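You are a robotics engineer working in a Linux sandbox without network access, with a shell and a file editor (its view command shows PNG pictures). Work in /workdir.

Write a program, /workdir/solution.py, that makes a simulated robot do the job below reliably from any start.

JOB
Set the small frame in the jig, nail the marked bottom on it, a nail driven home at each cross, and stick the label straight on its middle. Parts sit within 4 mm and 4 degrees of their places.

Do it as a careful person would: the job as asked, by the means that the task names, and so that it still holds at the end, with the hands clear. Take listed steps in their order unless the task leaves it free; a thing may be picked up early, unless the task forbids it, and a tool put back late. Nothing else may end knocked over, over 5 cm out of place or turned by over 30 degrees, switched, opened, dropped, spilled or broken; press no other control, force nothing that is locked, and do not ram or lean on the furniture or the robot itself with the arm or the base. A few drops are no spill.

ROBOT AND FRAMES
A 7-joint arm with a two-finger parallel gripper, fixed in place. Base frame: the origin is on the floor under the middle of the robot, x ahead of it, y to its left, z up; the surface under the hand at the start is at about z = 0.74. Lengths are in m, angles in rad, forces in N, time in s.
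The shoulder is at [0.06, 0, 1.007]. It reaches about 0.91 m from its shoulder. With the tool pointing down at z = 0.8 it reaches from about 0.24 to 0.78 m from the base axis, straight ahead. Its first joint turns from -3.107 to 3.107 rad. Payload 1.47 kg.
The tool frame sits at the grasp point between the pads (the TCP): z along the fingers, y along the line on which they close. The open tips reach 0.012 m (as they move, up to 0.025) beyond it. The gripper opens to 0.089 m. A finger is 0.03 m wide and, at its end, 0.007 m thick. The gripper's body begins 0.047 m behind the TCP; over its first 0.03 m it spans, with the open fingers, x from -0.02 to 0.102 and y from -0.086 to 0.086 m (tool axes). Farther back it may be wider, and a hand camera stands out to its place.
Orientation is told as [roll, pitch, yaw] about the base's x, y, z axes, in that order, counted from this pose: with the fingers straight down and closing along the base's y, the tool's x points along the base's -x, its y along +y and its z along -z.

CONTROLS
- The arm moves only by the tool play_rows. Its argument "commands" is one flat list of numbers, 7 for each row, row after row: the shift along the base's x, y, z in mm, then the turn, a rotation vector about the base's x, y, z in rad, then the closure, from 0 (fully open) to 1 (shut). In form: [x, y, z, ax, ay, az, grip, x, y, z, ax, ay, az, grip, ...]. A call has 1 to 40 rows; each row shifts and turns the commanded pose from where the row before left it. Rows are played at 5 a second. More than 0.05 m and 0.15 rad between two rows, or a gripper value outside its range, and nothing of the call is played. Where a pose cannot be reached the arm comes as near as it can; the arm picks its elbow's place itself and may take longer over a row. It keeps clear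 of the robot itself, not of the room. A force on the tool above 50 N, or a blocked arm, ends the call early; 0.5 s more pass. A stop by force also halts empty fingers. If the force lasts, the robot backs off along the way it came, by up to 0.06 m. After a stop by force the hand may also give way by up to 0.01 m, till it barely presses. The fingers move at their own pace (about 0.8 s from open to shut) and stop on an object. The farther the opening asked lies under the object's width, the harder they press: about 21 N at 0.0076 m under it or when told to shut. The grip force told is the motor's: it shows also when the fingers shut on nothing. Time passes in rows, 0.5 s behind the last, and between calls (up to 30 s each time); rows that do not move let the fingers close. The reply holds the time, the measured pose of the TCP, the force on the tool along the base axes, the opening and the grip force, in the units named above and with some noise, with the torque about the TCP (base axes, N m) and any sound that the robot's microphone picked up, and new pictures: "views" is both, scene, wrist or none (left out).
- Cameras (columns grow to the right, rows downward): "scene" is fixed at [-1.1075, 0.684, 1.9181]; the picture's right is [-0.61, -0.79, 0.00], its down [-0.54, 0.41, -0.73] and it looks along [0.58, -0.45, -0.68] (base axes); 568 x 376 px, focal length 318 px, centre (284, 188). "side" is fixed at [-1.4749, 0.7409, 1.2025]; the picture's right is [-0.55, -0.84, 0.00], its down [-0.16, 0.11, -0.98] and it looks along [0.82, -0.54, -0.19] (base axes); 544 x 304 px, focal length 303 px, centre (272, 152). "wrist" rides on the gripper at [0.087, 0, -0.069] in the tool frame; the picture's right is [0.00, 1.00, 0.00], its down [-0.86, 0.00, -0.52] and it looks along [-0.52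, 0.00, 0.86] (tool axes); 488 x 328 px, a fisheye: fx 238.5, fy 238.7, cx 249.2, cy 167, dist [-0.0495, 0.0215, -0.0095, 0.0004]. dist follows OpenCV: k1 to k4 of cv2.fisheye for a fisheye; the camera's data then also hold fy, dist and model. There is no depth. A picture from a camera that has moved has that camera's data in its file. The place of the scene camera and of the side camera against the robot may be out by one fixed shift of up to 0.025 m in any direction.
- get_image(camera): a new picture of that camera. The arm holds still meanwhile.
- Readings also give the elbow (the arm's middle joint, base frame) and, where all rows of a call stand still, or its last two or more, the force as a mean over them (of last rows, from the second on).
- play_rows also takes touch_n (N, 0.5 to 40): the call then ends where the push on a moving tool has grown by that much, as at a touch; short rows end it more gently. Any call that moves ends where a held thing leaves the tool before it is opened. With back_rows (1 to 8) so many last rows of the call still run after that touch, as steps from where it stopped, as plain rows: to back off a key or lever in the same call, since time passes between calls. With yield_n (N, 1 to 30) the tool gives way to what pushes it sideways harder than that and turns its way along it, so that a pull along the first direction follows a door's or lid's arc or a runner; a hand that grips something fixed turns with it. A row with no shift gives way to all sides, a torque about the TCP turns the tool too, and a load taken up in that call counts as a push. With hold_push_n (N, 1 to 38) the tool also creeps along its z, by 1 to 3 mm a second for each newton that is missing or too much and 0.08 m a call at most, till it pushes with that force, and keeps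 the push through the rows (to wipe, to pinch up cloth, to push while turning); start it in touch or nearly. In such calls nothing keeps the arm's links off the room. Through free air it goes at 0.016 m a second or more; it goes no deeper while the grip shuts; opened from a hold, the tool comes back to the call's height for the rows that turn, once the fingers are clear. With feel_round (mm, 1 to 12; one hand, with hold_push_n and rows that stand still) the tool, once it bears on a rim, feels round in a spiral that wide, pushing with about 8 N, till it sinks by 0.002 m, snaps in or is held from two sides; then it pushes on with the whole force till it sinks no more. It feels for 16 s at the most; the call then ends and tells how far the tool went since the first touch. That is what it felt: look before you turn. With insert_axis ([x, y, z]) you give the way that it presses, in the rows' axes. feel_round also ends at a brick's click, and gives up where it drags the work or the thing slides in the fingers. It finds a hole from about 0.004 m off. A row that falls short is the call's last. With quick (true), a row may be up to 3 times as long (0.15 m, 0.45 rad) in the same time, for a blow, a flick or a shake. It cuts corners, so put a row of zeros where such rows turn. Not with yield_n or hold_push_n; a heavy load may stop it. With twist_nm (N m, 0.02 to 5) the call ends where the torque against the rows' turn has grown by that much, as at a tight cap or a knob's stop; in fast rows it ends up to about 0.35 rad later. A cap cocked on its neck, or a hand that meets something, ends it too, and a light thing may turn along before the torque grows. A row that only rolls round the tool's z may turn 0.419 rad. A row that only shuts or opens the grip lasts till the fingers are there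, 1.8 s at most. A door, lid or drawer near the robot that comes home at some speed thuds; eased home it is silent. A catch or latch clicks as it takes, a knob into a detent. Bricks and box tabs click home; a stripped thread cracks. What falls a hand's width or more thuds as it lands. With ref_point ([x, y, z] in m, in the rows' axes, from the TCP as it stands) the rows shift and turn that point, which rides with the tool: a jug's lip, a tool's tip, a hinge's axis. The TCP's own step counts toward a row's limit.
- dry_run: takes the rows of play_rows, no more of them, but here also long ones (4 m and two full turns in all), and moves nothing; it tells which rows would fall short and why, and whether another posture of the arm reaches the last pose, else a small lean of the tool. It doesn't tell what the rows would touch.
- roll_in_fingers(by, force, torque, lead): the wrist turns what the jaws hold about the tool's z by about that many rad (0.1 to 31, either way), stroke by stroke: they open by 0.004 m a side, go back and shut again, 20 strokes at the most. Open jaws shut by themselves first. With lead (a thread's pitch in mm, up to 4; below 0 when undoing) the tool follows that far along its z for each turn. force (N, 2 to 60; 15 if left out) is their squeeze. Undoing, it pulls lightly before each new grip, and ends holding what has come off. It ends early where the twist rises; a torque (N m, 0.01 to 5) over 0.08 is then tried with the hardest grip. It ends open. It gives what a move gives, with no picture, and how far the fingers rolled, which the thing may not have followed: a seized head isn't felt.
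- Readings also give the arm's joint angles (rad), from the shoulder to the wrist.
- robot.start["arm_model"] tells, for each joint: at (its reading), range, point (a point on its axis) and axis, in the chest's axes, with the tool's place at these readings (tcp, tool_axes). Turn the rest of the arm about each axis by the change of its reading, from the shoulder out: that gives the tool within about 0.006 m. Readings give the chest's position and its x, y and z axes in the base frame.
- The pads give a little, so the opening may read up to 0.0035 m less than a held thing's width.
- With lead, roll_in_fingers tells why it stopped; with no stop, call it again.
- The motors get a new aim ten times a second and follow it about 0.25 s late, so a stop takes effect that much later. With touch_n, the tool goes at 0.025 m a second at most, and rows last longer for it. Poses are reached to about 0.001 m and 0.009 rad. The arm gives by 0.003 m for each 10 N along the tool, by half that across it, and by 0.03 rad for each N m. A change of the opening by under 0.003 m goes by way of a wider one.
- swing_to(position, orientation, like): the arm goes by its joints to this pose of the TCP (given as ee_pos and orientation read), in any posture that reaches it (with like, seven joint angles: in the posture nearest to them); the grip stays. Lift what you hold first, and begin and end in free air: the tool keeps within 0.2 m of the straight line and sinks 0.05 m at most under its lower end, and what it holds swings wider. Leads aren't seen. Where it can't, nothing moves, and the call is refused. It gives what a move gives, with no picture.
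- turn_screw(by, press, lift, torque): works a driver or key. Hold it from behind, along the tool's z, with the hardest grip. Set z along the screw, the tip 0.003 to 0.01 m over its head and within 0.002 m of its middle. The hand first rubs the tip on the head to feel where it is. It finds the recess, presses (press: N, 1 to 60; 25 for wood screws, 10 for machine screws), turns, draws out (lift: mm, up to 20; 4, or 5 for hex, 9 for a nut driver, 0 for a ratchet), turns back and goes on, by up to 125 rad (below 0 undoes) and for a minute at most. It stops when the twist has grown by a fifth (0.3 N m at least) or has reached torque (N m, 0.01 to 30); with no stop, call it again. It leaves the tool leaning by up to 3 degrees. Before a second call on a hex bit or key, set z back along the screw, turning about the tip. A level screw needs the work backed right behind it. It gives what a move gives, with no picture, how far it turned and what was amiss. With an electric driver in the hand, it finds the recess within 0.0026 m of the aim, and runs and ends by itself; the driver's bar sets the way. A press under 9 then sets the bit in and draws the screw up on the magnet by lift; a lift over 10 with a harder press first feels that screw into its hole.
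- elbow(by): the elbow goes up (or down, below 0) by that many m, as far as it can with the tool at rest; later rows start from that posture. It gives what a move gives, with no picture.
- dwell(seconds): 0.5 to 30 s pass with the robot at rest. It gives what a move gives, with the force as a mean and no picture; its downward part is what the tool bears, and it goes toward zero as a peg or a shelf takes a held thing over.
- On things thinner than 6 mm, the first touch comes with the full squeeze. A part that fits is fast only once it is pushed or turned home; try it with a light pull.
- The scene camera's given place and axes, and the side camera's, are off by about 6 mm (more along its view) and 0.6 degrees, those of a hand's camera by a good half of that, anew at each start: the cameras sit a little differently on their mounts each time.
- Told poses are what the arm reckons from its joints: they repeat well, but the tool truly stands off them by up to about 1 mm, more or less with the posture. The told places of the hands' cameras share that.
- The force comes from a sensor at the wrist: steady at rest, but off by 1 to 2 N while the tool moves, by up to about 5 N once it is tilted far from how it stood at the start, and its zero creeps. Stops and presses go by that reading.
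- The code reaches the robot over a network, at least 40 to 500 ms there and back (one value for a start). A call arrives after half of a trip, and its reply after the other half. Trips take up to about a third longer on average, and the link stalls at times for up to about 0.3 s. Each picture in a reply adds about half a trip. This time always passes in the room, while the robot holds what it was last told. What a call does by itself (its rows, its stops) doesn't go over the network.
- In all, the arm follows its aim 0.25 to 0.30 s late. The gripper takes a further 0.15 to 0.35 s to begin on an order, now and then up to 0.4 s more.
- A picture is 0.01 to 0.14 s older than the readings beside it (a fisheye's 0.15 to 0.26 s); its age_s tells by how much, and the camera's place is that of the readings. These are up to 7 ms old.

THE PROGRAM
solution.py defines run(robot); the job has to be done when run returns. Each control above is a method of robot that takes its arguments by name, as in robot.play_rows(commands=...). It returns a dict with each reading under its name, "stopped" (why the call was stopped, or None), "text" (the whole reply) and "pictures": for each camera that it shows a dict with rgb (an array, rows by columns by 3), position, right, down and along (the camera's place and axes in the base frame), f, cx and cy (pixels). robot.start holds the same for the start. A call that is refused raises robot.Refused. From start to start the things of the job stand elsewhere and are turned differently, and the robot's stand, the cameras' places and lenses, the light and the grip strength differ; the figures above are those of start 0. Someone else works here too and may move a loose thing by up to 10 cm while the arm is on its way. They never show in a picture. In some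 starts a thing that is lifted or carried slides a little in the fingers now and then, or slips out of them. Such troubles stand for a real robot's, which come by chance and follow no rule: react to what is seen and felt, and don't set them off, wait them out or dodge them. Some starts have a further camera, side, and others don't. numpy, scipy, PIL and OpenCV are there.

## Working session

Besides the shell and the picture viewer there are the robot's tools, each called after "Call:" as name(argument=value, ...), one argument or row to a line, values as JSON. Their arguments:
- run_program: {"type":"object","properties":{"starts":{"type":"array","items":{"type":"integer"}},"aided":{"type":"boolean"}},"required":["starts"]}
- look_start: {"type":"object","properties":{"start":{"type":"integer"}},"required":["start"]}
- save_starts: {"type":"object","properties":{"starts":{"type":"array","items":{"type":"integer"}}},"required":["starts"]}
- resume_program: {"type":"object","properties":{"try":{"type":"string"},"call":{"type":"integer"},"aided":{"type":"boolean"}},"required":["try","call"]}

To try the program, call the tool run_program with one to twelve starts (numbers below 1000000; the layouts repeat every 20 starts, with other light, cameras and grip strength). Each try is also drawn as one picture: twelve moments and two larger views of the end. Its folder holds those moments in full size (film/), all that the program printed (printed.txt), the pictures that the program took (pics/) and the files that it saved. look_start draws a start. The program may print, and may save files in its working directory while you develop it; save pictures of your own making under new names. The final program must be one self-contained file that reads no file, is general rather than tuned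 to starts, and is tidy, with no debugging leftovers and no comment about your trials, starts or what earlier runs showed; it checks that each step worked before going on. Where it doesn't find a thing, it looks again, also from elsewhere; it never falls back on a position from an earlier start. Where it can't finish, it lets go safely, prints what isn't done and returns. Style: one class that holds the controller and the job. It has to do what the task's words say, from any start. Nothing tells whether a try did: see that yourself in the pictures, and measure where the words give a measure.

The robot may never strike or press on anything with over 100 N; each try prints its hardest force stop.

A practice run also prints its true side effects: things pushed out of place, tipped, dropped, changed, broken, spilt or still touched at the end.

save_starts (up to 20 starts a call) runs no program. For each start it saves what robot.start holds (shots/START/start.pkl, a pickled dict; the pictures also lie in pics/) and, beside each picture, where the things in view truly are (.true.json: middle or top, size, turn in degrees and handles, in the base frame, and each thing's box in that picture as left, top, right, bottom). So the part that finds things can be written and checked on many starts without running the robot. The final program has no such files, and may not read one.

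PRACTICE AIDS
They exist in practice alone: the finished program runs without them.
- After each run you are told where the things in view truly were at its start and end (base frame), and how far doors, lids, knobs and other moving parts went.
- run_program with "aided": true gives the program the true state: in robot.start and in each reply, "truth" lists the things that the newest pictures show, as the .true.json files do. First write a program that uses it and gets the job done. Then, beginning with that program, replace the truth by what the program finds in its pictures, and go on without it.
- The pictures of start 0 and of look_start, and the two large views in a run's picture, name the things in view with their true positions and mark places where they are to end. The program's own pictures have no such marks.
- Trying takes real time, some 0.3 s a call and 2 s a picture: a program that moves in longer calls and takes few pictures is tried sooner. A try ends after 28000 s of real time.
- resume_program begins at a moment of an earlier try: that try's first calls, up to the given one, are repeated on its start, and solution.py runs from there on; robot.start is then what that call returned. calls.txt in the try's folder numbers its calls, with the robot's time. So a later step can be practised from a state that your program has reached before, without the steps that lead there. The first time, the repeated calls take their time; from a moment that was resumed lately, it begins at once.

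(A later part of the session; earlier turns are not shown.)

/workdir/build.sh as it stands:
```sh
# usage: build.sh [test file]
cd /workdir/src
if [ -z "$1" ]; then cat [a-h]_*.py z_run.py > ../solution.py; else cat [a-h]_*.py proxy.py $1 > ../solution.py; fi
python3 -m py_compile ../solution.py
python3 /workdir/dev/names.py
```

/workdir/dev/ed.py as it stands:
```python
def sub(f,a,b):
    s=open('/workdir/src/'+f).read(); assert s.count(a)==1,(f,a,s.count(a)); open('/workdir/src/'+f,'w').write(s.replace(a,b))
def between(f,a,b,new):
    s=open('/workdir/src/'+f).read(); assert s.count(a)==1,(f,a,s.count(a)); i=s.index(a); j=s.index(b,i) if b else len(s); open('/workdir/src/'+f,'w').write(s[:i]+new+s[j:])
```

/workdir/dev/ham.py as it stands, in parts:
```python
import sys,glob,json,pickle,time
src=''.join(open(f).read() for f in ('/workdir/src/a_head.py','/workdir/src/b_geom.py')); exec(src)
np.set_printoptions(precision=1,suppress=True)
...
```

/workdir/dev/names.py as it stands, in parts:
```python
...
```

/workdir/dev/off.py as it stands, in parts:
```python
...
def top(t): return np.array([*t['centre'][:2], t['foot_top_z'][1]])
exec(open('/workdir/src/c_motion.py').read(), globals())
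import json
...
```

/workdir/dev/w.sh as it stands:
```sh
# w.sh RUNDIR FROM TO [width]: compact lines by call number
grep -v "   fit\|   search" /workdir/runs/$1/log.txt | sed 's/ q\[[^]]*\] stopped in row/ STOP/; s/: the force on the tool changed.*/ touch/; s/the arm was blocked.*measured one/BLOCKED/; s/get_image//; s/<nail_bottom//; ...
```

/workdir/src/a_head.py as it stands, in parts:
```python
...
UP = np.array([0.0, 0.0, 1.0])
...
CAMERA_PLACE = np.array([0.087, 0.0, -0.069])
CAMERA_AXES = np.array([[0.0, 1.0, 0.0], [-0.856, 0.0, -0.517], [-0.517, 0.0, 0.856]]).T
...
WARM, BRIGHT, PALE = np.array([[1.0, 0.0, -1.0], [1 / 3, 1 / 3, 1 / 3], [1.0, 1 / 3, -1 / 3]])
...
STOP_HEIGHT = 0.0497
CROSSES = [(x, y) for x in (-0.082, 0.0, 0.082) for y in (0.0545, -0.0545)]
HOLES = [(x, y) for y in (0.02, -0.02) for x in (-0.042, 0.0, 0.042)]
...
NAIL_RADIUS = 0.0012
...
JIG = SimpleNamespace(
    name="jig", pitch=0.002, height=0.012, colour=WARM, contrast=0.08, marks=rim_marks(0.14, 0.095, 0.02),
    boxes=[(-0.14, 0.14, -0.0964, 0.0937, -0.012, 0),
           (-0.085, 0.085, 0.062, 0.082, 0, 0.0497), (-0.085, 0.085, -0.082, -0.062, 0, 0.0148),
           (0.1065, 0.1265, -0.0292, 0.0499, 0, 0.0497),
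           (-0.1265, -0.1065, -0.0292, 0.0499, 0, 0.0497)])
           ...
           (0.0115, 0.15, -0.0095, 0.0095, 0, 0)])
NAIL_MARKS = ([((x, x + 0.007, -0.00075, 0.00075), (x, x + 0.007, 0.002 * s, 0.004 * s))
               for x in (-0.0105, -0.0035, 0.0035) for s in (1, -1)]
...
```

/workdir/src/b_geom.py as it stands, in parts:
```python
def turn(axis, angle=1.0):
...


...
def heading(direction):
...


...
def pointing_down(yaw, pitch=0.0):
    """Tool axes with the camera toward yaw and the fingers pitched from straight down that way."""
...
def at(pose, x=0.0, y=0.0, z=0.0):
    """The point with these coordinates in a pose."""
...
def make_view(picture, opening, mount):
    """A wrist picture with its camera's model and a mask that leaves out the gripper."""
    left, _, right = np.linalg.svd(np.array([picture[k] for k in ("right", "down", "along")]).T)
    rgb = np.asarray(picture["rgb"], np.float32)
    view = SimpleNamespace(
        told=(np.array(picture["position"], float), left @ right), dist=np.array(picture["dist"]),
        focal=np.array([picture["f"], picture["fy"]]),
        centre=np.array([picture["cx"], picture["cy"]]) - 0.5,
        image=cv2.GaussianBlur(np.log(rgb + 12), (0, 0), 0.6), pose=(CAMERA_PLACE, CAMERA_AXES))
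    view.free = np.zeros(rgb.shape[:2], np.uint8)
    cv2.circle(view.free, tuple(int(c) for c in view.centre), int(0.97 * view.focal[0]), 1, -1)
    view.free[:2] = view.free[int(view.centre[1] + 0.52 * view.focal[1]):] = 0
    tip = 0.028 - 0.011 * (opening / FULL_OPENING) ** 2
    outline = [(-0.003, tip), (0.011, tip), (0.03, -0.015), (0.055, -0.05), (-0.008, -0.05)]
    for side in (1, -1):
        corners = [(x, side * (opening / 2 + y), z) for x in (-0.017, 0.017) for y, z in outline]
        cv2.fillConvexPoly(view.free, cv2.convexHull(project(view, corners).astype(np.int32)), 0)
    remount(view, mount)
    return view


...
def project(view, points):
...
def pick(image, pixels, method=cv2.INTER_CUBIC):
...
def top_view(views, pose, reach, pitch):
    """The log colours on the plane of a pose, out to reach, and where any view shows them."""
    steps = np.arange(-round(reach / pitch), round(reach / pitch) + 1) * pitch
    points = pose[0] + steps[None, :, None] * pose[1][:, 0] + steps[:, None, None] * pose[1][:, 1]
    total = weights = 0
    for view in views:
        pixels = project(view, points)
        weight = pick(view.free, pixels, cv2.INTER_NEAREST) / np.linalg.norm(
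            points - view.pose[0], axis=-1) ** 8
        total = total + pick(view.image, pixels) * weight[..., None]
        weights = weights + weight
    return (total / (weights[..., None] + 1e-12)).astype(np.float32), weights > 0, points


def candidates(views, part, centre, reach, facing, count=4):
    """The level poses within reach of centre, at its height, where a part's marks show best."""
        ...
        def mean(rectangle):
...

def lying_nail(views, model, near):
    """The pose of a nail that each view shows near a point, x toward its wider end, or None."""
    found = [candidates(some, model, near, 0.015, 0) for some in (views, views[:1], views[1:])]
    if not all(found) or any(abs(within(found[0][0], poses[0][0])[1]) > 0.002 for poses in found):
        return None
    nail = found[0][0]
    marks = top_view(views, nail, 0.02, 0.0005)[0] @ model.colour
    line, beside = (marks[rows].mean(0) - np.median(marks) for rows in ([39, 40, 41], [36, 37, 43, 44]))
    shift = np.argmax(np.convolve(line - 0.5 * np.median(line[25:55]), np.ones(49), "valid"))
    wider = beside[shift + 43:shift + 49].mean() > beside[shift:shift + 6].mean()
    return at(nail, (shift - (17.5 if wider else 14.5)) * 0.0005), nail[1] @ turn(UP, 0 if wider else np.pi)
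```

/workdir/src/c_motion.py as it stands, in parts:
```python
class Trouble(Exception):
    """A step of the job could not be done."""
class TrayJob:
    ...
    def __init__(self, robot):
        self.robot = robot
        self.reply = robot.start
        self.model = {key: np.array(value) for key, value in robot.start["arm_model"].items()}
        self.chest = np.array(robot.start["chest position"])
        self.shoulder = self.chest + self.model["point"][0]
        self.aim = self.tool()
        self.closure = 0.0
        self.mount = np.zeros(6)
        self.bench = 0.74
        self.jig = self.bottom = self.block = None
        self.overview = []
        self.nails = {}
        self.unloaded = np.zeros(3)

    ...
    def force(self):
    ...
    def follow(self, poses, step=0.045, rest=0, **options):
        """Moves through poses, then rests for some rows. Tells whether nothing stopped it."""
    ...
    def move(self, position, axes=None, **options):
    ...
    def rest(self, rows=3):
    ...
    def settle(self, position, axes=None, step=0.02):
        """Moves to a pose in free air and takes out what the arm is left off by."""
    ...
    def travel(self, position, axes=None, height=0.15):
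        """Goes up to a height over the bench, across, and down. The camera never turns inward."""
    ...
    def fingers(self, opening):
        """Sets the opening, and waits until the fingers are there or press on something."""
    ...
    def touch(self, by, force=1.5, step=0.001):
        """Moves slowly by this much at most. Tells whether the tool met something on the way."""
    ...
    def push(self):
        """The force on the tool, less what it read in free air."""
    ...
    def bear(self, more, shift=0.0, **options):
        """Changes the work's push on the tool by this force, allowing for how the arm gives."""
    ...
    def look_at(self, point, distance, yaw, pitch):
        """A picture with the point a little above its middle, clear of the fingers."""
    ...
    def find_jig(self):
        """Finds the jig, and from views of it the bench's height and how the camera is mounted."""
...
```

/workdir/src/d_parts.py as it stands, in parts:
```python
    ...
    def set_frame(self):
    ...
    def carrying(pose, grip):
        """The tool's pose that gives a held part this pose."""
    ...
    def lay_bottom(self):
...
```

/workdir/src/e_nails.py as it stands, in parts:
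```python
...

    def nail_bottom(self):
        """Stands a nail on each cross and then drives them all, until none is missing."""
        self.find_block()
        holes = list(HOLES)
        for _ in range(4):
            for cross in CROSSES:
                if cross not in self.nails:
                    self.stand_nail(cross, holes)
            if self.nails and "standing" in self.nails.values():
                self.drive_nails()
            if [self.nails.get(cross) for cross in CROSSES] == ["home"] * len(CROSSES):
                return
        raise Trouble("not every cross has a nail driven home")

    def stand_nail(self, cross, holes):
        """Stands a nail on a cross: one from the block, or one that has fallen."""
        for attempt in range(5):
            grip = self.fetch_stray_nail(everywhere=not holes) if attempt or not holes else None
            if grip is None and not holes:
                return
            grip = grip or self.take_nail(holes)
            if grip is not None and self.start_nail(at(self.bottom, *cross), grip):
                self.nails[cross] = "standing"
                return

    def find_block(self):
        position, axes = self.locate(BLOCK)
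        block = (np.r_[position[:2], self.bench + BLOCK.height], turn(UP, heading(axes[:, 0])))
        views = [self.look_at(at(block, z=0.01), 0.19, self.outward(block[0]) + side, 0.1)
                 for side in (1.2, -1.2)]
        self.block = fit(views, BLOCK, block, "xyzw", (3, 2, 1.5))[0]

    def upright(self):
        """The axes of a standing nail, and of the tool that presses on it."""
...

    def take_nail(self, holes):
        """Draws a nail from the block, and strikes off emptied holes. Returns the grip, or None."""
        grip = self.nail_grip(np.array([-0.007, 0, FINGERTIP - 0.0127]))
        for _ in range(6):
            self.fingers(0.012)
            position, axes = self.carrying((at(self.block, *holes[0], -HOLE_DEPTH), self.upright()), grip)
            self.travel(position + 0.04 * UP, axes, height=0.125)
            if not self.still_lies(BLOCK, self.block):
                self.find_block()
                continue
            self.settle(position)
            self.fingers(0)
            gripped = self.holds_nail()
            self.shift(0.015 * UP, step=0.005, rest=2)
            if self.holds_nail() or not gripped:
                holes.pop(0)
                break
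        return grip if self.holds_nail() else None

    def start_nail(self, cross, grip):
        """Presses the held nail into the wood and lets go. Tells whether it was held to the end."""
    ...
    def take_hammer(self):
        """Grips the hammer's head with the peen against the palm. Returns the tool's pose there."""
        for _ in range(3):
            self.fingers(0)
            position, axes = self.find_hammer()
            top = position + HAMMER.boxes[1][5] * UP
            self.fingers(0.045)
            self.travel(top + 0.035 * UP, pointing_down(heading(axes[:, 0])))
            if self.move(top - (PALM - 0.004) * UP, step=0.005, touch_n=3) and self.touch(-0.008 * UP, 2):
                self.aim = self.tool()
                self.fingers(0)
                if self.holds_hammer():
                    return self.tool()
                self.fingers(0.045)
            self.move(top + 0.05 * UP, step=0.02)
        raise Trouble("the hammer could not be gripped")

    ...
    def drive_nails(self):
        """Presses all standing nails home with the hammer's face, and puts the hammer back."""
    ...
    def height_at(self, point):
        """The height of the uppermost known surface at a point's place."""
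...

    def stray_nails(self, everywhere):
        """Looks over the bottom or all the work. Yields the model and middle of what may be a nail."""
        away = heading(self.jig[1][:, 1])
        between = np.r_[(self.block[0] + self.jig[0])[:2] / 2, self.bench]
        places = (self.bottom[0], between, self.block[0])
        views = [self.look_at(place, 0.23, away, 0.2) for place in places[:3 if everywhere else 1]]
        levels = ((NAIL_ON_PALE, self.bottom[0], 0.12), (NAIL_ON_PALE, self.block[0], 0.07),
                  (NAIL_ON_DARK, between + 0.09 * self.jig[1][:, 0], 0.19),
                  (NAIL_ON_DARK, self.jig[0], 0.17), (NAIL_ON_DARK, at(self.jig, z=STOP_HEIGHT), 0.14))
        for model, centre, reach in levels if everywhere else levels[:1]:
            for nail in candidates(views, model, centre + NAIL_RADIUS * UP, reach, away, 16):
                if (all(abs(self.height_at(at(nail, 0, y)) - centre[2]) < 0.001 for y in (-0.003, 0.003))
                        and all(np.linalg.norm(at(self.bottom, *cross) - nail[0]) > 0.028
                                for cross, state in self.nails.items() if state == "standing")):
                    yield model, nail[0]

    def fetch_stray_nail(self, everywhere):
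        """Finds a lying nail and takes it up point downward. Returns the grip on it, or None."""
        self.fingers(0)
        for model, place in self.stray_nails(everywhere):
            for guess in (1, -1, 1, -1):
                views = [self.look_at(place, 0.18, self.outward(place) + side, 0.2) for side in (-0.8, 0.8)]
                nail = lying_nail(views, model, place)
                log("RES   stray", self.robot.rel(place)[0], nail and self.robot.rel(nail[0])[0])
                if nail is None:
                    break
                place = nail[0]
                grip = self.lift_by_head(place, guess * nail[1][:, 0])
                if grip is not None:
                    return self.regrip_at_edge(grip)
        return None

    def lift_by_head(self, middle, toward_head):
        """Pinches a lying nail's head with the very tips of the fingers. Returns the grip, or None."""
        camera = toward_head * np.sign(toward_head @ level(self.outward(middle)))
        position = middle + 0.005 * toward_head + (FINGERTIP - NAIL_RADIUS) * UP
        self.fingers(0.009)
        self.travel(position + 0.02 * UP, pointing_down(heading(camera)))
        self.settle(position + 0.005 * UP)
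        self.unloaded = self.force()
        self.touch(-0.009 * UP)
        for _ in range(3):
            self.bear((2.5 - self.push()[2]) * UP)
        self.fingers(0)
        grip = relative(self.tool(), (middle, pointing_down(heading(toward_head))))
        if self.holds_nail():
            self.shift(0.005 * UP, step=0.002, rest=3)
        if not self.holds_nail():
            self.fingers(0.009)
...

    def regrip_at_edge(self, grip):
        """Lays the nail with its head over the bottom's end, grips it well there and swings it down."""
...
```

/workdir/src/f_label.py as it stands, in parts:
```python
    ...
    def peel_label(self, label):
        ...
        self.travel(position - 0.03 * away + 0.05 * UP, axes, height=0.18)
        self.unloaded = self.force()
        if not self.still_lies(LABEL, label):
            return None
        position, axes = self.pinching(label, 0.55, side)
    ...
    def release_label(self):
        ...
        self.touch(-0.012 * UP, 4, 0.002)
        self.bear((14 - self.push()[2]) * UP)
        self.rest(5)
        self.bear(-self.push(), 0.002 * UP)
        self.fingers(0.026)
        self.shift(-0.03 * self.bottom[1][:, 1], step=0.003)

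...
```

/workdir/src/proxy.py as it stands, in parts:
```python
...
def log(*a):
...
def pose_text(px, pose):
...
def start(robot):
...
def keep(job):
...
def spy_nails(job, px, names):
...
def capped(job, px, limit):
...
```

```bash
cd /workdir; for r in 084_start260 089_start0 089_start2 089_start260 089_start7 092_start10 092_start11 093_start19; do echo "== $r $(grep -c 'stray_nails' runs/$r/log.txt)"; grep "stray_nails" runs/$r/log.txt | grep get_image | awk '{printf "%s: ", $1; n=split($0,a,"|"); for(i=2;i<=n;i++) if (a[i] ~ /nail/ && a[i] !~ /t[0-9] *$/) printf "%s", a[i]; print ""}' | cut -c1-150 | head -8; done; grep -h "RES start_nail" runs/09[23]*/log.txt | wc -l; grep -h "RES start_nail" runs/09[23]*/log.txt | grep -c False;  grep  "RES start_nail" runs/09[23]*/log.txt | grep False | cut -c1-160
```

```text
== 084_start260 18
451:  nail(13.1,-49.1,805.0) y98 t88  nail(13.9,56.3,805.0) y-94 t88  nail(-3.0,74.7,803.0) y14 t90 
453:  nail(13.1,-49.1,805.0) y98 t88  nail(13.9,56.3,805.0) y-94 t88  nail(-3.0,74.7,803.0) y14 t90 
455:  nail(13.9,56.3,805.0) y-94 t88  nail(-3.0,74.7,803.0) y14 t90 
672:  nail(10.3,-49.1,805.0) y101 t88  nail(11.7,-53.3,805.0) y-43 t88  nail(-3.0,74.7,803.0) y14 t90 
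674:  nail(10.3,-49.1,805.0) y101 t88  nail(11.7,-53.3,805.0) y-43 t88  nail(-3.0,74.7,803.0) y14 t90 
676:  nail(-3.0,74.7,803.0) y14 t90 
705:  nail(10.3,-49.1,805.0) y101 t88  nail(11.7,-53.3,805.0) y-43 t88  nail(245.0,-76.3,899.0) y-12 t97 
707:  nail(10.3,-49.1,805.0) y101 t88  nail(11.7,-53.3,805.0) y-43 t88  nail(123.4,-63.4,889.0) y-13 t97 
== 089_start0 16
259: 
616: 
985: 
1675:  nail(-0.2,-46.4,927.0) y89 t20 
2148: 
2672:  nail(103.8,132.5,741.0) y-41 t88 
2674:  nail(103.8,132.5,741.0) y-41 t88  nail(87.5,120.5,741.0) y-61 t88 
2676:  nail(103.8,132.5,741.0) y-41 t88  nail(87.5,120.5,741.0) y-61 t88 
== 089_start2 2
161:  nail(-68.3,61.8,805.0) y-68 t94 
== 089_start260 2
135:  nail(-27.2,42.1,805.0) y77 t88 
== 089_start7 6
341: 
387:  nail(-68.4,55.8,806.0) y95 t90 
478:  nail(-74.8,55.1,806.0) y95 t92 
== 092_start10 32
284: 
300: 
356: 
358: 
360: 
476: 
478: 
480: 
== 092_start11 18
651:  nail(6.0,48.9,805.0) y-89 t88 
653:  nail(6.0,48.9,805.0) y-89 t88 
655:  nail(6.0,48.9,805.0) y-89 t88 
667:  nail(6.0,48.9,805.0) y-89 t88 
669:  nail(6.0,48.9,805.0) y-89 t88 
671:  nail(6.0,48.9,805.0) y-89 t88 
780:  nail(7.0,43.9,805.0) y98 t88 
782:  nail(7.0,43.9,805.0) y98 t88 
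== 093_start19 2
132:  nail(-76.4,50.1,805.0) y87 t88 
122
3
runs/092_start10/log.txt:RES start_nail 3 calls t477 -> False w0.0 g22 None
runs/092_start10/log.txt:RES start_nail 4 calls t506 -> False w0.0 g23 None
runs/093_start19/log.txt:RES start_nail 3 calls t228 -> False w0.0 g22 None
```

Call:
run_program(
  starts=[11,1006,1000,1001,1003,1005,1010,1012,1013,1014,1015,1016],
  aided=true,
)

```text
start 11: the program ran to its end; ended at 369 s after 222 calls; force stops 0; side effects: none; picture: runs/095_start11/film.png
truly, at the start (base frame, m): small frame middle [0.352, 0.428, 0.763], turned 68.0 degrees; marked bottom middle [0.538, 0.42, 0.788], turned -90.0 degrees; paper label middle [0.599, -0.175, 0.816], turned -117.0 degrees; peen hammer middle [0.328, -0.188, 0.788], turned -90.0 degrees; label feeder middle [0.646, -0.199, 0.777], turned -117.0 degrees
truly, at the end (base frame, m): small frame middle [0.479, 0.12, 0.775], turned 90.0 degrees; marked bottom middle [0.475, 0.12, 0.801], turned -90.0 degrees; paper label middle [0.473, 0.119, 0.804], turned -90.0 degrees; leaflet middle [0.741, 0.219, 0.873], turned -85.0 degrees; peen hammer middle [0.328, -0.188, 0.788], turned -90.0 degrees; label feeder middle [0.645, -0.199, 0.777], turned -117.0 degrees

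start 1006: the program ran to its end; ended at 357 s after 220 calls; force stops 0; side effects: none; picture: runs/095_start1006/film.png
truly, at the start (base frame, m): small frame middle [0.12, 0.494, 0.763], turned -46.0 degrees; marked bottom middle [0.225, 0.607, 0.788], turned -45.0 degrees; paper label middle [0.693, 0.254, 0.816], turned -40.0 degrees; leaflet middle [0.558, 0.565, 0.873], turned -44.0 degrees
truly, at the end (base frame, m): small frame middle [0.395, 0.353, 0.775], turned -45.0 degrees; marked bottom middle [0.395, 0.354, 0.801], turned -45.0 degrees; paper label middle [0.397, 0.354, 0.804], turned -45.0 degrees; leaflet middle [0.558, 0.565, 0.873], turned -44.0 degrees; peen hammer middle [0.506, 0.028, 0.788], turned -45.0 degrees; label feeder middle [0.727, 0.294, 0.777], turned -40.0 degrees

start 1000: the program ran to its end; ended at 404 s after 226 calls; force stops 0; side effects: none; picture: runs/095_start1000/film.png
truly, at the start (base frame, m): small frame middle [0.034, 0.636, 0.763], turned -62.0 degrees; marked bottom middle [0.154, 0.748, 0.788], turned -45.0 degrees; paper label middle [0.655, 0.373, 0.816], turned -27.0 degrees; peen hammer middle [0.436, 0.17, 0.788], turned -45.0 degrees
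truly, at the end (base frame, m): small frame middle [0.324, 0.495, 0.775], turned -45.0 degrees; marked bottom middle [0.322, 0.492, 0.801], turned -45.0 degrees; paper label middle [0.322, 0.492, 0.804], turned -46.0 degrees; peen hammer middle [0.436, 0.17, 0.788], turned -45.0 degrees; leaflet middle [0.48, 0.782, 0.873], turned -48.0 degrees; label feeder middle [0.679, 0.42, 0.777], turned -28.0 degrees

start 1001: the program ran to its end; ended at 393 s after 237 calls; force stops 0; side effects: none; picture: runs/095_start1001/film.png
truly, at the start (base frame, m): small frame middle [0.13, 0.555, 0.763], turned 138.0 degrees; marked bottom middle [0.26, 0.713, 0.788], turned -45.0 degrees; paper label middle [0.773, 0.341, 0.816], turned -23.0 degrees; peen hammer middle [0.542, 0.134, 0.788], turned -45.0 degrees
truly, at the end (base frame, m): small frame middle [0.43, 0.459, 0.775], turned 135.0 degrees; marked bottom middle [0.428, 0.458, 0.801], turned -45.0 degrees; paper label middle [0.43, 0.457, 0.804], turned -45.0 degrees; peen hammer middle [0.542, 0.134, 0.788], turned -45.0 degrees; leaflet middle [0.522, 0.746, 0.873], turned -53.0 degrees

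start 1003: the program ran to its end; ended at 464 s after 244 calls; force stops 0; side effects: none; picture: runs/095_start1003/film.png
truly, at the start (base frame, m): small frame middle [0.139, 0.549, 0.763], turned 133.0 degrees; marked bottom middle [0.26, 0.642, 0.788], turned -45.0 degrees; paper label middle [0.736, 0.224, 0.816], turned -37.0 degrees; peen hammer middle [0.542, 0.063, 0.788], turned -45.0 degrees; label feeder middle [0.768, 0.266, 0.777], turned -37.0 degrees
truly, at the end (base frame, m): small frame middle [0.43, 0.389, 0.775], turned 135.0 degrees; marked bottom middle [0.429, 0.385, 0.801], turned -45.0 degrees; paper label middle [0.429, 0.384, 0.804], turned -45.0 degrees; leaflet middle [0.558, 0.621, 0.873], turned -47.0 degrees; peen hammer middle [0.542, 0.063, 0.788], turned -45.0 degrees; label feeder middle [0.768, 0.266, 0.777], turned -38.0 degrees

start 1005: the program ran to its end; ended at 428 s after 219 calls; force stops 0; side effects: none; picture: runs/095_start1005/film.png
truly, at the start (base frame, m): small frame middle [0.042, 0.583, 0.763], turned 126.0 degrees; marked bottom middle [0.19, 0.713, 0.788], turned -45.0 degrees; paper label middle [0.673, 0.287, 0.816], turned -31.0 degrees; peen hammer middle [0.471, 0.134, 0.788], turned -45.0 degrees
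truly, at the end (base frame, m): small frame middle [0.359, 0.459, 0.775], turned 135.0 degrees; marked bottom middle [0.358, 0.458, 0.801], turned -45.0 degrees; paper label middle [0.358, 0.458, 0.804], turned -45.0 degrees; peen hammer middle [0.471, 0.134, 0.788], turned -45.0 degrees; leaflet middle [0.568, 0.667, 0.873], turned -46.0 degrees; label feeder middle [0.7, 0.332, 0.777], turned -31.0 degrees

start 1010: the program ran to its end; ended at 350 s after 220 calls; force stops 0; side effects: none; picture: runs/095_start1010/film.png
truly, at the start (base frame, m): small frame middle [0.067, 0.519, 0.763], turned -46.0 degrees; marked bottom middle [0.19, 0.642, 0.788], turned -45.0 degrees; paper label middle [0.668, 0.294, 0.816], turned -50.0 degrees; peen hammer middle [0.471, 0.063, 0.788], turned -45.0 degrees
truly, at the end (base frame, m): small frame middle [0.359, 0.389, 0.775], turned -45.0 degrees; marked bottom middle [0.359, 0.388, 0.801], turned -45.0 degrees; paper label middle [0.359, 0.388, 0.804], turned -45.0 degrees; peen hammer middle [0.471, 0.063, 0.788], turned -45.0 degrees; leaflet middle [0.563, 0.608, 0.873], turned -46.0 degrees; label feeder middle [0.707, 0.328, 0.777], turned -50.0 degrees

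start 1012: the program ran to its end; ended at 354 s after 227 calls; force stops 0; side effects: none; picture: runs/095_start1012/film.png
truly, at the start (base frame, m): small frame middle [0.187, 0.601, 0.763], turned 165.0 degrees; marked bottom middle [0.296, 0.748, 0.788], turned -45.0 degrees; paper label middle [0.751, 0.422, 0.816], turned -72.0 degrees; peen hammer middle [0.577, 0.17, 0.788], turned -45.0 degrees
truly, at the end (base frame, m): small frame middle [0.466, 0.495, 0.775], turned 135.0 degrees; marked bottom middle [0.461, 0.488, 0.801], turned -45.0 degrees; paper label middle [0.46, 0.49, 0.804], turned -45.0 degrees; peen hammer middle [0.577, 0.17, 0.788], turned -45.0 degrees; leaflet middle [0.567, 0.747, 0.873], turned -50.0 degrees; label feeder middle [0.801, 0.438, 0.777], turned -72.0 degrees

start 1013: the program ran to its end; ended at 504 s after 248 calls; force stops 0; side effects: none; picture: runs/095_start1013/film.png
truly, at the start (base frame, m): small frame middle [0.034, 0.695, 0.763], turned 149.0 degrees; marked bottom middle [0.225, 0.748, 0.788], turned -45.0 degrees; paper label middle [0.673, 0.339, 0.816], turned -54.0 degrees
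truly, at the end (base frame, m): small frame middle [0.395, 0.494, 0.775], turned 135.0 degrees; marked bottom middle [0.395, 0.494, 0.801], turned -45.0 degrees; paper label middle [0.395, 0.495, 0.804], turned -45.0 degrees; peen hammer middle [0.506, 0.17, 0.788], turned -45.0 degrees; leaflet middle [0.562, 0.718, 0.873], turned -54.0 degrees; label feeder middle [0.715, 0.37, 0.777], turned -54.0 degrees

start 1014: the program ran to its end; ended at 393 s after 222 calls; force stops 0; side effects: none; picture: runs/095_start1014/film.png
truly, at the start (base frame, m): small frame middle [0.127, 0.574, 0.763], turned -37.0 degrees; marked bottom middle [0.296, 0.677, 0.788], turned -45.0 degrees; paper label middle [0.791, 0.317, 0.816], turned -55.0 degrees; peen hammer middle [0.577, 0.099, 0.788], turned -45.0 degrees
truly, at the end (base frame, m): small frame middle [0.466, 0.424, 0.775], turned -45.0 degrees; marked bottom middle [0.465, 0.421, 0.801], turned -45.0 degrees; paper label middle [0.465, 0.422, 0.804], turned -45.0 degrees; leaflet middle [0.594, 0.634, 0.873], turned -45.0 degrees; peen hammer middle [0.577, 0.099, 0.788], turned -45.0 degrees

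start 1015: the program ran to its end; ended at 394 s after 229 calls; force stops 0; side effects: none; picture: runs/095_start1015/film.png
truly, at the start (base frame, m): small frame middle [0.437, 0.548, 0.763], turned -110.0 degrees; marked bottom middle [0.638, 0.47, 0.788], turned -90.0 degrees; paper label middle [0.646, -0.115, 0.816], turned -103.0 degrees; peen hammer middle [0.428, -0.138, 0.788], turned -90.0 degrees
truly, at the end (base frame, m): small frame middle [0.579, 0.17, 0.775], turned -90.0 degrees; marked bottom middle [0.574, 0.172, 0.801], turned -90.0 degrees; paper label middle [0.574, 0.173, 0.804], turned -90.0 degrees; peen hammer middle [0.428, -0.138, 0.788], turned -90.0 degrees; leaflet middle [0.843, 0.294, 0.873], turned -99.0 degrees; label feeder middle [0.698, -0.127, 0.777], turned -103.0 degrees

start 1016: the program ran to its end; ended at 360 s after 228 calls; force stops 0; side effects: none; picture: runs/095_start1016/film.png
truly, at the start (base frame, m): small frame middle [0.151, 0.592, 0.763], turned -32.0 degrees; marked bottom middle [0.26, 0.713, 0.788], turned -45.0 degrees; paper label middle [0.732, 0.296, 0.816], turned -54.0 degrees; peen hammer middle [0.542, 0.134, 0.788], turned -45.0 degrees
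truly, at the end (base frame, m): small frame middle [0.43, 0.459, 0.775], turned -45.0 degrees; marked bottom middle [0.431, 0.458, 0.801], turned -45.0 degrees; paper label middle [0.43, 0.459, 0.804], turned -45.0 degrees; peen hammer middle [0.542, 0.134, 0.788], turned -45.0 degrees; leaflet middle [0.607, 0.661, 0.873], turned -37.0 degrees
```

```bash
cd /workdir; for s in 11 1012 1010; do echo == $s; grep RES runs/095_start$s/log.txt | sed 's/marked //; s/paper //' | cut -c1-150; done; for f in runs/095*/log.txt; do echo $f $(grep "RES touch\|RES rest" $f | head -2 | cut -d'|' -f1) $(grep "RES shift" $f | head -1| cut -d'|' -f2-) $(grep "RES   label" $f); done
```

```text
== 11
RES parts 112 200.5
RES peel_label 1 | bottom (-1.0,0.9,801.0) y0 t0 | label (280.9,94.1,859.0) y-27 t31
RES lay_label None | bottom (-0.0,0.9,801.0) y0 t0 | label (1.0,8.9,814.0) y0 t0
RES fingers F[ 0.4 -0.3 -0.2] | bottom (-0.0,0.9,801.0) y0 t0 | label (1.0,8.9,814.0) y0 t0
RES touch F[ 0.2 -0.5  0.4] | bottom (-0.0,0.9,801.0) y0 t0 | label (1.0,8.9,814.0) y0 t0
RES rest F[-0.2  0.9 11.3] | bottom (-0.0,0.9,801.0) y0 t0 | label (1.0,8.9,814.0) y0 t0
RES fingers F[ 0.3 -0.8  1.7] | bottom (-0.0,1.9,801.0) y0 t0 | label (1.0,3.9,813.0) y0 t0
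RES shift F[1.  2.  2.3] | bottom (0.0,-3.1,801.0) y0 t0 | label (1.0,-5.1,804.0) y0 t0
RES press_label None | bottom (0.0,-3.1,801.0) y0 t0 | label (1.0,-5.1,804.0) y0 t0
RES   label [ 1.154  -2.4035] [71.2664 61.2969] 0.5729386806488037
RES DONE label 222 369.0
== 1012
RES parts 113 185.3
RES peel_label 1 | bottom (0.5,0.6,801.0) y0 t0 | label (238.1,125.1,860.0) y-27 t34
RES lay_label None | bottom (0.5,2.0,801.0) y0 t0 | label (-1.6,11.2,814.0) y0 t0
RES fingers F[ 0.   0.6 -0.1] | bottom (1.2,1.3,801.0) y0 t0 | label (-1.6,11.2,814.0) y0 t0
RES touch F[ 0.  -0.4  3.5] | bottom (1.2,1.3,801.0) y0 t0 | label (-1.6,11.2,814.0) y0 t0
RES rest F[-0.3  1.5 10.5] | bottom (1.2,1.3,801.0) y0 t0 | label (-1.6,11.2,814.0) y0 t0
RES fingers F[-0.1 -0.8  2.5] | bottom (0.5,2.0,801.0) y0 t0 | label (-0.9,6.3,813.0) y0 t0
RES shift F[0.2 1.8 4.7] | bottom (0.5,-7.9,801.0) y0 t0 | label (-0.9,-7.9,804.0) y0 t0
RES press_label None | bottom (0.5,-6.5,801.0) y0 t0 | label (-1.6,-5.8,804.0) y0 t0
RES   label [-2. -5.] [61. 71.] 90.0
RES TROUBLE Trouble('the label does not sit straight on the middle')
== 1010
RES parts 109 186.8
RES peel_label -1 | bottom (-1.5,0.1,801.0) y0 t0 | label (279.9,123.3,860.0) y-5 t31
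RES lay_label None | bottom (-1.5,1.5,801.0) y0 t0 | label (-2.2,10.7,814.0) y0 t0
RES fingers F[-0.1 -0.2  0.4] | bottom (-1.5,0.1,801.0) y0 t0 | label (-2.2,9.3,814.0) y0 t0
RES touch F[ 0.4 -0.4  0.5] | bottom (-1.5,0.1,801.0) y0 t0 | label (-2.2,9.3,814.0) y0 t0
RES rest F[-0.6  0.8 12.2] | bottom (-1.5,0.1,801.0) y0 t0 | label (-2.2,9.3,814.0) y0 t0
RES fingers F[ 0.1 -0.1  0.1] | bottom (-1.5,0.1,801.0) y0 t0 | label (-1.5,4.4,813.0) y0 t0
RES shift F[ 0.1 -0.1 -0.4] | bottom (-1.5,0.1,801.0) y0 t0 | label (-1.5,0.1,804.0) y0 t0
RES press_label None | bottom (-1.5,0.1,801.0) y0 t0 | label (-1.5,0.1,804.0) y0 t0
RES   label [-0.75 -0.25] [60.5 70.5] 90.0
RES DONE label 220 350.3
runs/095_start1000/log.txt RES touch F[-0.7 -0.7 1. ] RES rest F[-0.6 1.3 10.6] marked bottom (0.0,-4.3,801.0) y-0 t0 | paper label (0.7,-3.6,804.0) y-1 t0 RES label [0.25 0.25] [61.5 71.5] 90.0
runs/095_start1001/log.txt RES touch F[ 0.1 -1. 2.9] RES rest F[-0.2 1.1 10.4] marked bottom (-1.9,-2.4,801.0) y-0 t0 | paper label (-0.5,-1.0,805.0) y-0 t0 RES label [1.6658 0.8038] [60.9233 71.049 ] 89.54886627197266
runs/095_start1003/log.txt RES touch F[-0. -0.1 0.1] RES rest F[ 0.4 1.3 10.8] marked bottom (1.0,-3.2,801.0) y0 t0 | paper label (1.7,-3.9,804.0) y0 t0 RES label [ 1. -0.75] [60.5 71. ] 90.0
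runs/095_start1005/log.txt RES touch F[ 0.2 -0.1 0.2] RES rest F[-0.5 1.2 10.2] marked bottom (1.1,-1.9,801.0) y-0 t0 | paper label (1.1,-1.9,804.0) y-0 t0 RES label [ 0. -0.25] [60.5 71. ] 90.0
runs/095_start1006/log.txt RES touch F[ 0. -0.3 0.6] RES rest F[ 0. 1.2 11.7] marked bottom (-1.0,0.0,801.0) y-0 t0 | paper label (-0.3,2.1,804.0) y-0 t0 RES label [1. 1.75] [61.5 71. ] 90.0
runs/095_start1010/log.txt RES touch F[ 0.4 -0.4 0.5] RES rest F[-0.6 0.8 12.2] marked bottom (-1.5,0.1,801.0) y0 t0 | paper label (-1.5,0.1,804.0) y0 t0 RES label [-0.75 -0.25] [60.5 70.5] 90.0
runs/095_start1012/log.txt RES touch F[ 0. -0.4 3.5] RES rest F[-0.3 1.5 10.5] marked bottom (0.5,-7.9,801.0) y0 t0 | paper label (-0.9,-7.9,804.0) y0 t0 RES label [-2. -5.] [61. 71.] 90.0
runs/095_start1013/log.txt RES touch F[ 0.2 -0.8 -0.5] RES rest F[ 0.9 -0.6 2. ] marked bottom (0.1,-0.6,801.0) y0 t0 | paper label (-1.3,0.8,804.0) y0 t0 RES label [-1.5 1. ] [61. 71.] 90.0
runs/095_start1014/log.txt RES touch F[-0. -0.3 0.9] RES rest F[-0.1 1.6 10.2] marked bottom (0.6,-2.7,801.0) y-0 t0 | paper label (-0.2,-2.0,804.0) y-0 t0 RES label [-1.25 1. ] [61. 71.5] 90.0
runs/095_start1015/log.txt RES touch F[ 0.1 -0.1 0.7] RES rest F[ 0.4 1.4 10.7] marked bottom (-2.1,-4.5,801.0) y0 t0 | paper label (-3.1,-5.5,805.0) y0 t0 RES label [-2. -0.5] [61. 71.] 90.0
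runs/095_start1016/log.txt RES touch F[ 0.3 -0.9 1.9] RES rest F[ 0.9 -0.2 11. ] marked bottom (1.2,-0.7,801.0) y-0 t0 | paper label (-0.2,-0.7,804.0) y-0 t0 RES label [-1.5 0.25] [71. 61.5] 0.0
runs/095_start11/log.txt RES touch F[ 0.2 -0.5 0.4] RES rest F[-0.2 0.9 11.3] marked bottom (0.0,-3.1,801.0) y0 t0 | paper label (1.0,-5.1,804.0) y0 t0 RES label [ 1.154 -2.4035] [71.2664 61.2969] 0.5729386806488037
```

```bash
cd /workdir; python3 - <<'E'
exec(open('dev/ed.py').read())
sub('f_label.py','''        self.bear((14 - self.push()[2]) * UP)
        self.rest(5)
        self.bear(-self.push(), 0.002 * UP)
''','''        for _ in range(3):
            self.bear((14 - self.push()[2]) * UP)
        self.bear(-self.push(), 0.003 * UP)
''')
between('a_head.py','NAIL_MARKS = ',None,'''LYING_NAIL = SimpleNamespace(
    pitch=0.0005, colour=BRIGHT, contrast=0.04,
    marks=[((x, x + 0.007, -0.001, 0.001), (x, x + 0.007, 0.0035 * s, 0.006 * s))
           for x in (-0.0105, -0.0035, 0.0035) for s in (1, -1)]
    + [((0.004 * s, 0.012 * s, -0.001, 0.001), (0.015 * s, 0.021 * s, -0.001, 0.001)) for s in (1, -1)])
''')
sub('b_geom.py','''pose=(CAMERA_PLACE, CAMERA_AXES))''','''pose=(CAMERA_PLACE, CAMERA_AXES),
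        before=None)''')
sub('b_geom.py','''    """The log colours on the plane of a pose, out to reach, and where any view shows them."""''',
'''    """The log colours on the plane of a pose, out to reach, and where any view shows them.

    A view that has an earlier one to go by gives how much the colours have changed.
    """''')
sub('b_geom.py','''        total = total + pick(view.image, pixels) * weight[..., None]
''','''        colours = pick(view.image, pixels)
        if view.before is not None:
            colours = np.abs(colours - pick(view.before.image, project(view.before, points)))
        total = total + colours * weight[..., None]
''')
between('b_geom.py','def lying_nail(',None,'''def lying_nail(views, nail):
    """The pose of a nail that lies along this one's x, with x toward its wider end."""
    marks = top_view(views, nail, 0.02, 0.0005)[0] @ BRIGHT
    line, beside = (marks[rows].mean(0) - np.median(marks) for rows in ([39, 40, 41], [36, 37, 43, 44]))
    shift = np.argmax(np.convolve(line - 0.5 * np.median(line[25:55]), np.ones(49), "valid"))
    wider = beside[shift + 43:shift + 49].mean() > beside[shift:shift + 6].mean()
    return at(nail, (shift - (17.5 if wider else 14.5)) * 0.0005), nail[1] @ turn(UP, 0 if wider else np.pi)
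''')
between('e_nails.py','    def nail_bottom(self):','    def find_block(self):','''    def nail_bottom(self):
        """Stands a nail on each cross and then drives them all, until none is missing."""
        self.find_block()
        self.tidy_views = self.look_over_work()
        for _ in range(4):
            for cross in CROSSES:
                if cross not in self.nails:
                    self.stand_nail(cross)
            if "standing" in self.nails.values():
                self.drive_nails()
            if [self.nails.get(cross) for cross in CROSSES] == ["home"] * len(CROSSES):
                return
        raise Trouble("not every cross has a nail driven home")

    def stand_nail(self, cross):
        """Stands a nail on a cross: one from the block, or one that has fallen."""
        for attempt in range(5):
            grip = self.fetch_stray_nail() if attempt or not self.holes else None
            if grip is None and self.holes:
                grip = self.take_nail()
            if grip is not None and self.start_nail(at(self.bottom, *cross), grip):
                self.nails[cross] = "standing"
                return

''')
sub('e_nails.py','def take_nail(self, holes):','def take_nail(self):')
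sub('e_nails.py','*holes[0]','*self.holes[0]')
sub('e_nails.py','                holes.pop(0)','                self.holes.pop(0)')
between('e_nails.py','    def stray_nails(self','    def lift_by_head(','''    def look_over_work(self):
        """Pictures of all that the nails are carried over."""
        self.fingers(0)
        return [self.look_at(at(self.jig, x, 0, 0.02), 0.22, heading(self.jig[1][:, 1]), 0.2)
                for x in (0.25, 0.13, -0.02)]

    def stray_nails(self):
        """The poses of nails that have come to lie on a surface, clear of those that stand."""
        views = self.look_over_work()
        for view, before in zip(views, self.tidy_views):
            view.before = before
        standing = ([at(self.bottom, *cross) for cross, state in self.nails.items() if state == "standing"]
                    + [at(self.block, *hole) for hole in self.holes])
        levels = ((self.bottom[0], 0.13), (at(self.jig, z=STOP_HEIGHT), 0.14), (self.block[0], 0.07),
                  (self.jig[0], 0.17), (at(self.jig, 0.2, 0, -JIG.height), 0.19))
        return [lying_nail(views, nail) for centre, reach in levels
                for nail in candidates(views, LYING_NAIL, centre + NAIL_RADIUS * UP, reach, 0, 8)
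                if abs(self.height_at(nail[0]) - centre[2]) < 0.001
                and all(np.linalg.norm(place - nail[0]) > 0.028 for place in standing)]

    def fetch_stray_nail(self):
        """Finds a lying nail and takes it up point downward. Returns the grip on it, or None."""
        def misses(nail):
            return sum(np.linalg.norm(nail[0] - place) < 0.015 for place in self.missed)

        while len(self.missed) < 16:
            nails = self.stray_nails()
            log("RES   strays", [pose_text(self.robot, nail) for nail in nails])
            nail = min(nails, key=misses, default=None)
            if nail is None or misses(nail) > 3:
                break
            grip = self.lift_by_head(nail[0], (-1) ** misses(nail) * nail[1][:, 0])
            if grip is not None:
                return self.regrip_at_edge(grip)
            self.missed.append(nail[0])
        return None

''')
between('e_nails.py','        self.fingers(0.009)\n        self.travel(position + 0.02 * UP, pointing_down','        self.unloaded = self.force()\n        self.touch(-0.009 * UP)\n        for _','''        self.fingers(0.009)
        self.travel(np.r_[position[:2], self.bench + 0.125], pointing_down(heading(camera)))
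        if not self.move(position + 0.005 * UP, step=0.005, touch_n=4):
            return None
        self.settle(position + 0.005 * UP)
''')
sub('c_motion.py','''        self.overview = []
        self.nails = {}
''','''        self.overview, self.tidy_views = [], []
        self.holes = list(HOLES)
        self.nails = {}
        self.missed = []
''')
E
cat > src/t_drop.py <<'E'
def run(robot):
    job, px = start(robot); capped(job, px, 820)
    spy_nails(job, px, ('start_nail', 'lift_by_head', 'regrip_at_edge'))
    rng = np.random.default_rng(int(abs(robot.start['ee_pos'][1]) * 1e6))
    try:
        job.find_jig(); job.set_frame(); job.lay_bottom(); job.find_block(); job.tidy_views = job.look_over_work(); keep(job); log('RES parts', px.n, job.reply['time_s'])
        for cross in CROSSES:
            grip = job.take_nail()
            if grip is None: continue
            a = job.aim[0]; b, ax = job.carrying((at(job.bottom, *cross) + 0.012 * UP, job.upright()), grip); s = np.clip(rng.uniform(-0.15, 1.15), 0, 1)
            p = a + s * (b - a); p[2] = job.bench + 0.12 if s > 0 else a[2] + 0.02
            job.travel(p, ax, height=0.12); job.fingers(0.009); job.rest(3); job.missed = []
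            job.shift(0.05 * UP, views='scene'); t1 = job.reply['truth']; job.follow([], rest=1, views='wrist')
            log('RES DROP', round(s, 2), px.n)
            grip = job.fetch_stray_nail()
            if grip is not None and job.start_nail(at(job.bottom, *cross), grip): job.nails[cross] = 'standing'
            keep(job)
    except (Trouble, TimeUp) as e: log('RES TROUBLE', repr(e))
E
sed -i "s/job.shift(0.05 \* UP, views='scene'); t1 = job.reply\['truth'\]; job.follow(\[\], rest=1, views='wrist')/pass/" src/t_drop.py; bash build.sh t_drop.py; grep -n "def lift_by_head" -A26 src/e_nails.py
```

```text
undefined: []
252:    def lift_by_head(self, middle, toward_head):
253-        """Pinches a lying nail's head with the very tips of the fingers. Returns the grip, or None."""
254-        camera = toward_head * np.sign(toward_head @ level(self.outward(middle)))
255-        position = middle + 0.005 * toward_head + (FINGERTIP - NAIL_RADIUS) * UP
256-        self.fingers(0.009)
257-        self.travel(np.r_[position[:2], self.bench + 0.125], pointing_down(heading(camera)))
258-        if not self.move(position + 0.005 * UP, step=0.005, touch_n=4):
259-            return None
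260-        self.settle(position + 0.005 * UP)
261-        self.unloaded = self.force()
262-        self.touch(-0.009 * UP)
263-        for _ in range(3):
264-            self.bear((2.5 - self.push()[2]) * UP)
265-        self.fingers(0)
266-        grip = relative(self.tool(), (middle, pointing_down(heading(toward_head))))
267-        if self.holds_nail():
268-            self.shift(0.005 * UP, step=0.002, rest=3)
269-        if not self.holds_nail():
270-            self.fingers(0.009)
271-            self.shift(0.02 * UP)
272-            self.fingers(0)
273-            return None
274-        return grip
275-
276-    def regrip_at_edge(self, grip):
277-        """Lays the nail with its head over the bottom's end, grips it well there and swings it down."""
278-        along, axes = self.jig[1][:, 0], self.upright()
```

```bash
cd /workdir; python3 - <<'E'
exec(open('dev/ed.py').read())
sub('e_nails.py','''            if grip is not None:
                return self.regrip_at_edge(grip)
            self.missed.append(nail[0])
''','''            grip = grip and self.regrip_at_edge(grip)
            if grip is not None:
                return grip
            self.missed.append(nail[0])
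''')
sub('e_nails.py','''            if grip is None and self.holes:
                grip = self.take_nail()
''','''            if grip is None and not self.holes:
                return
            grip = grip or self.take_nail()
''')
E
bash build.sh t_drop.py
```

```text
undefined: []
```

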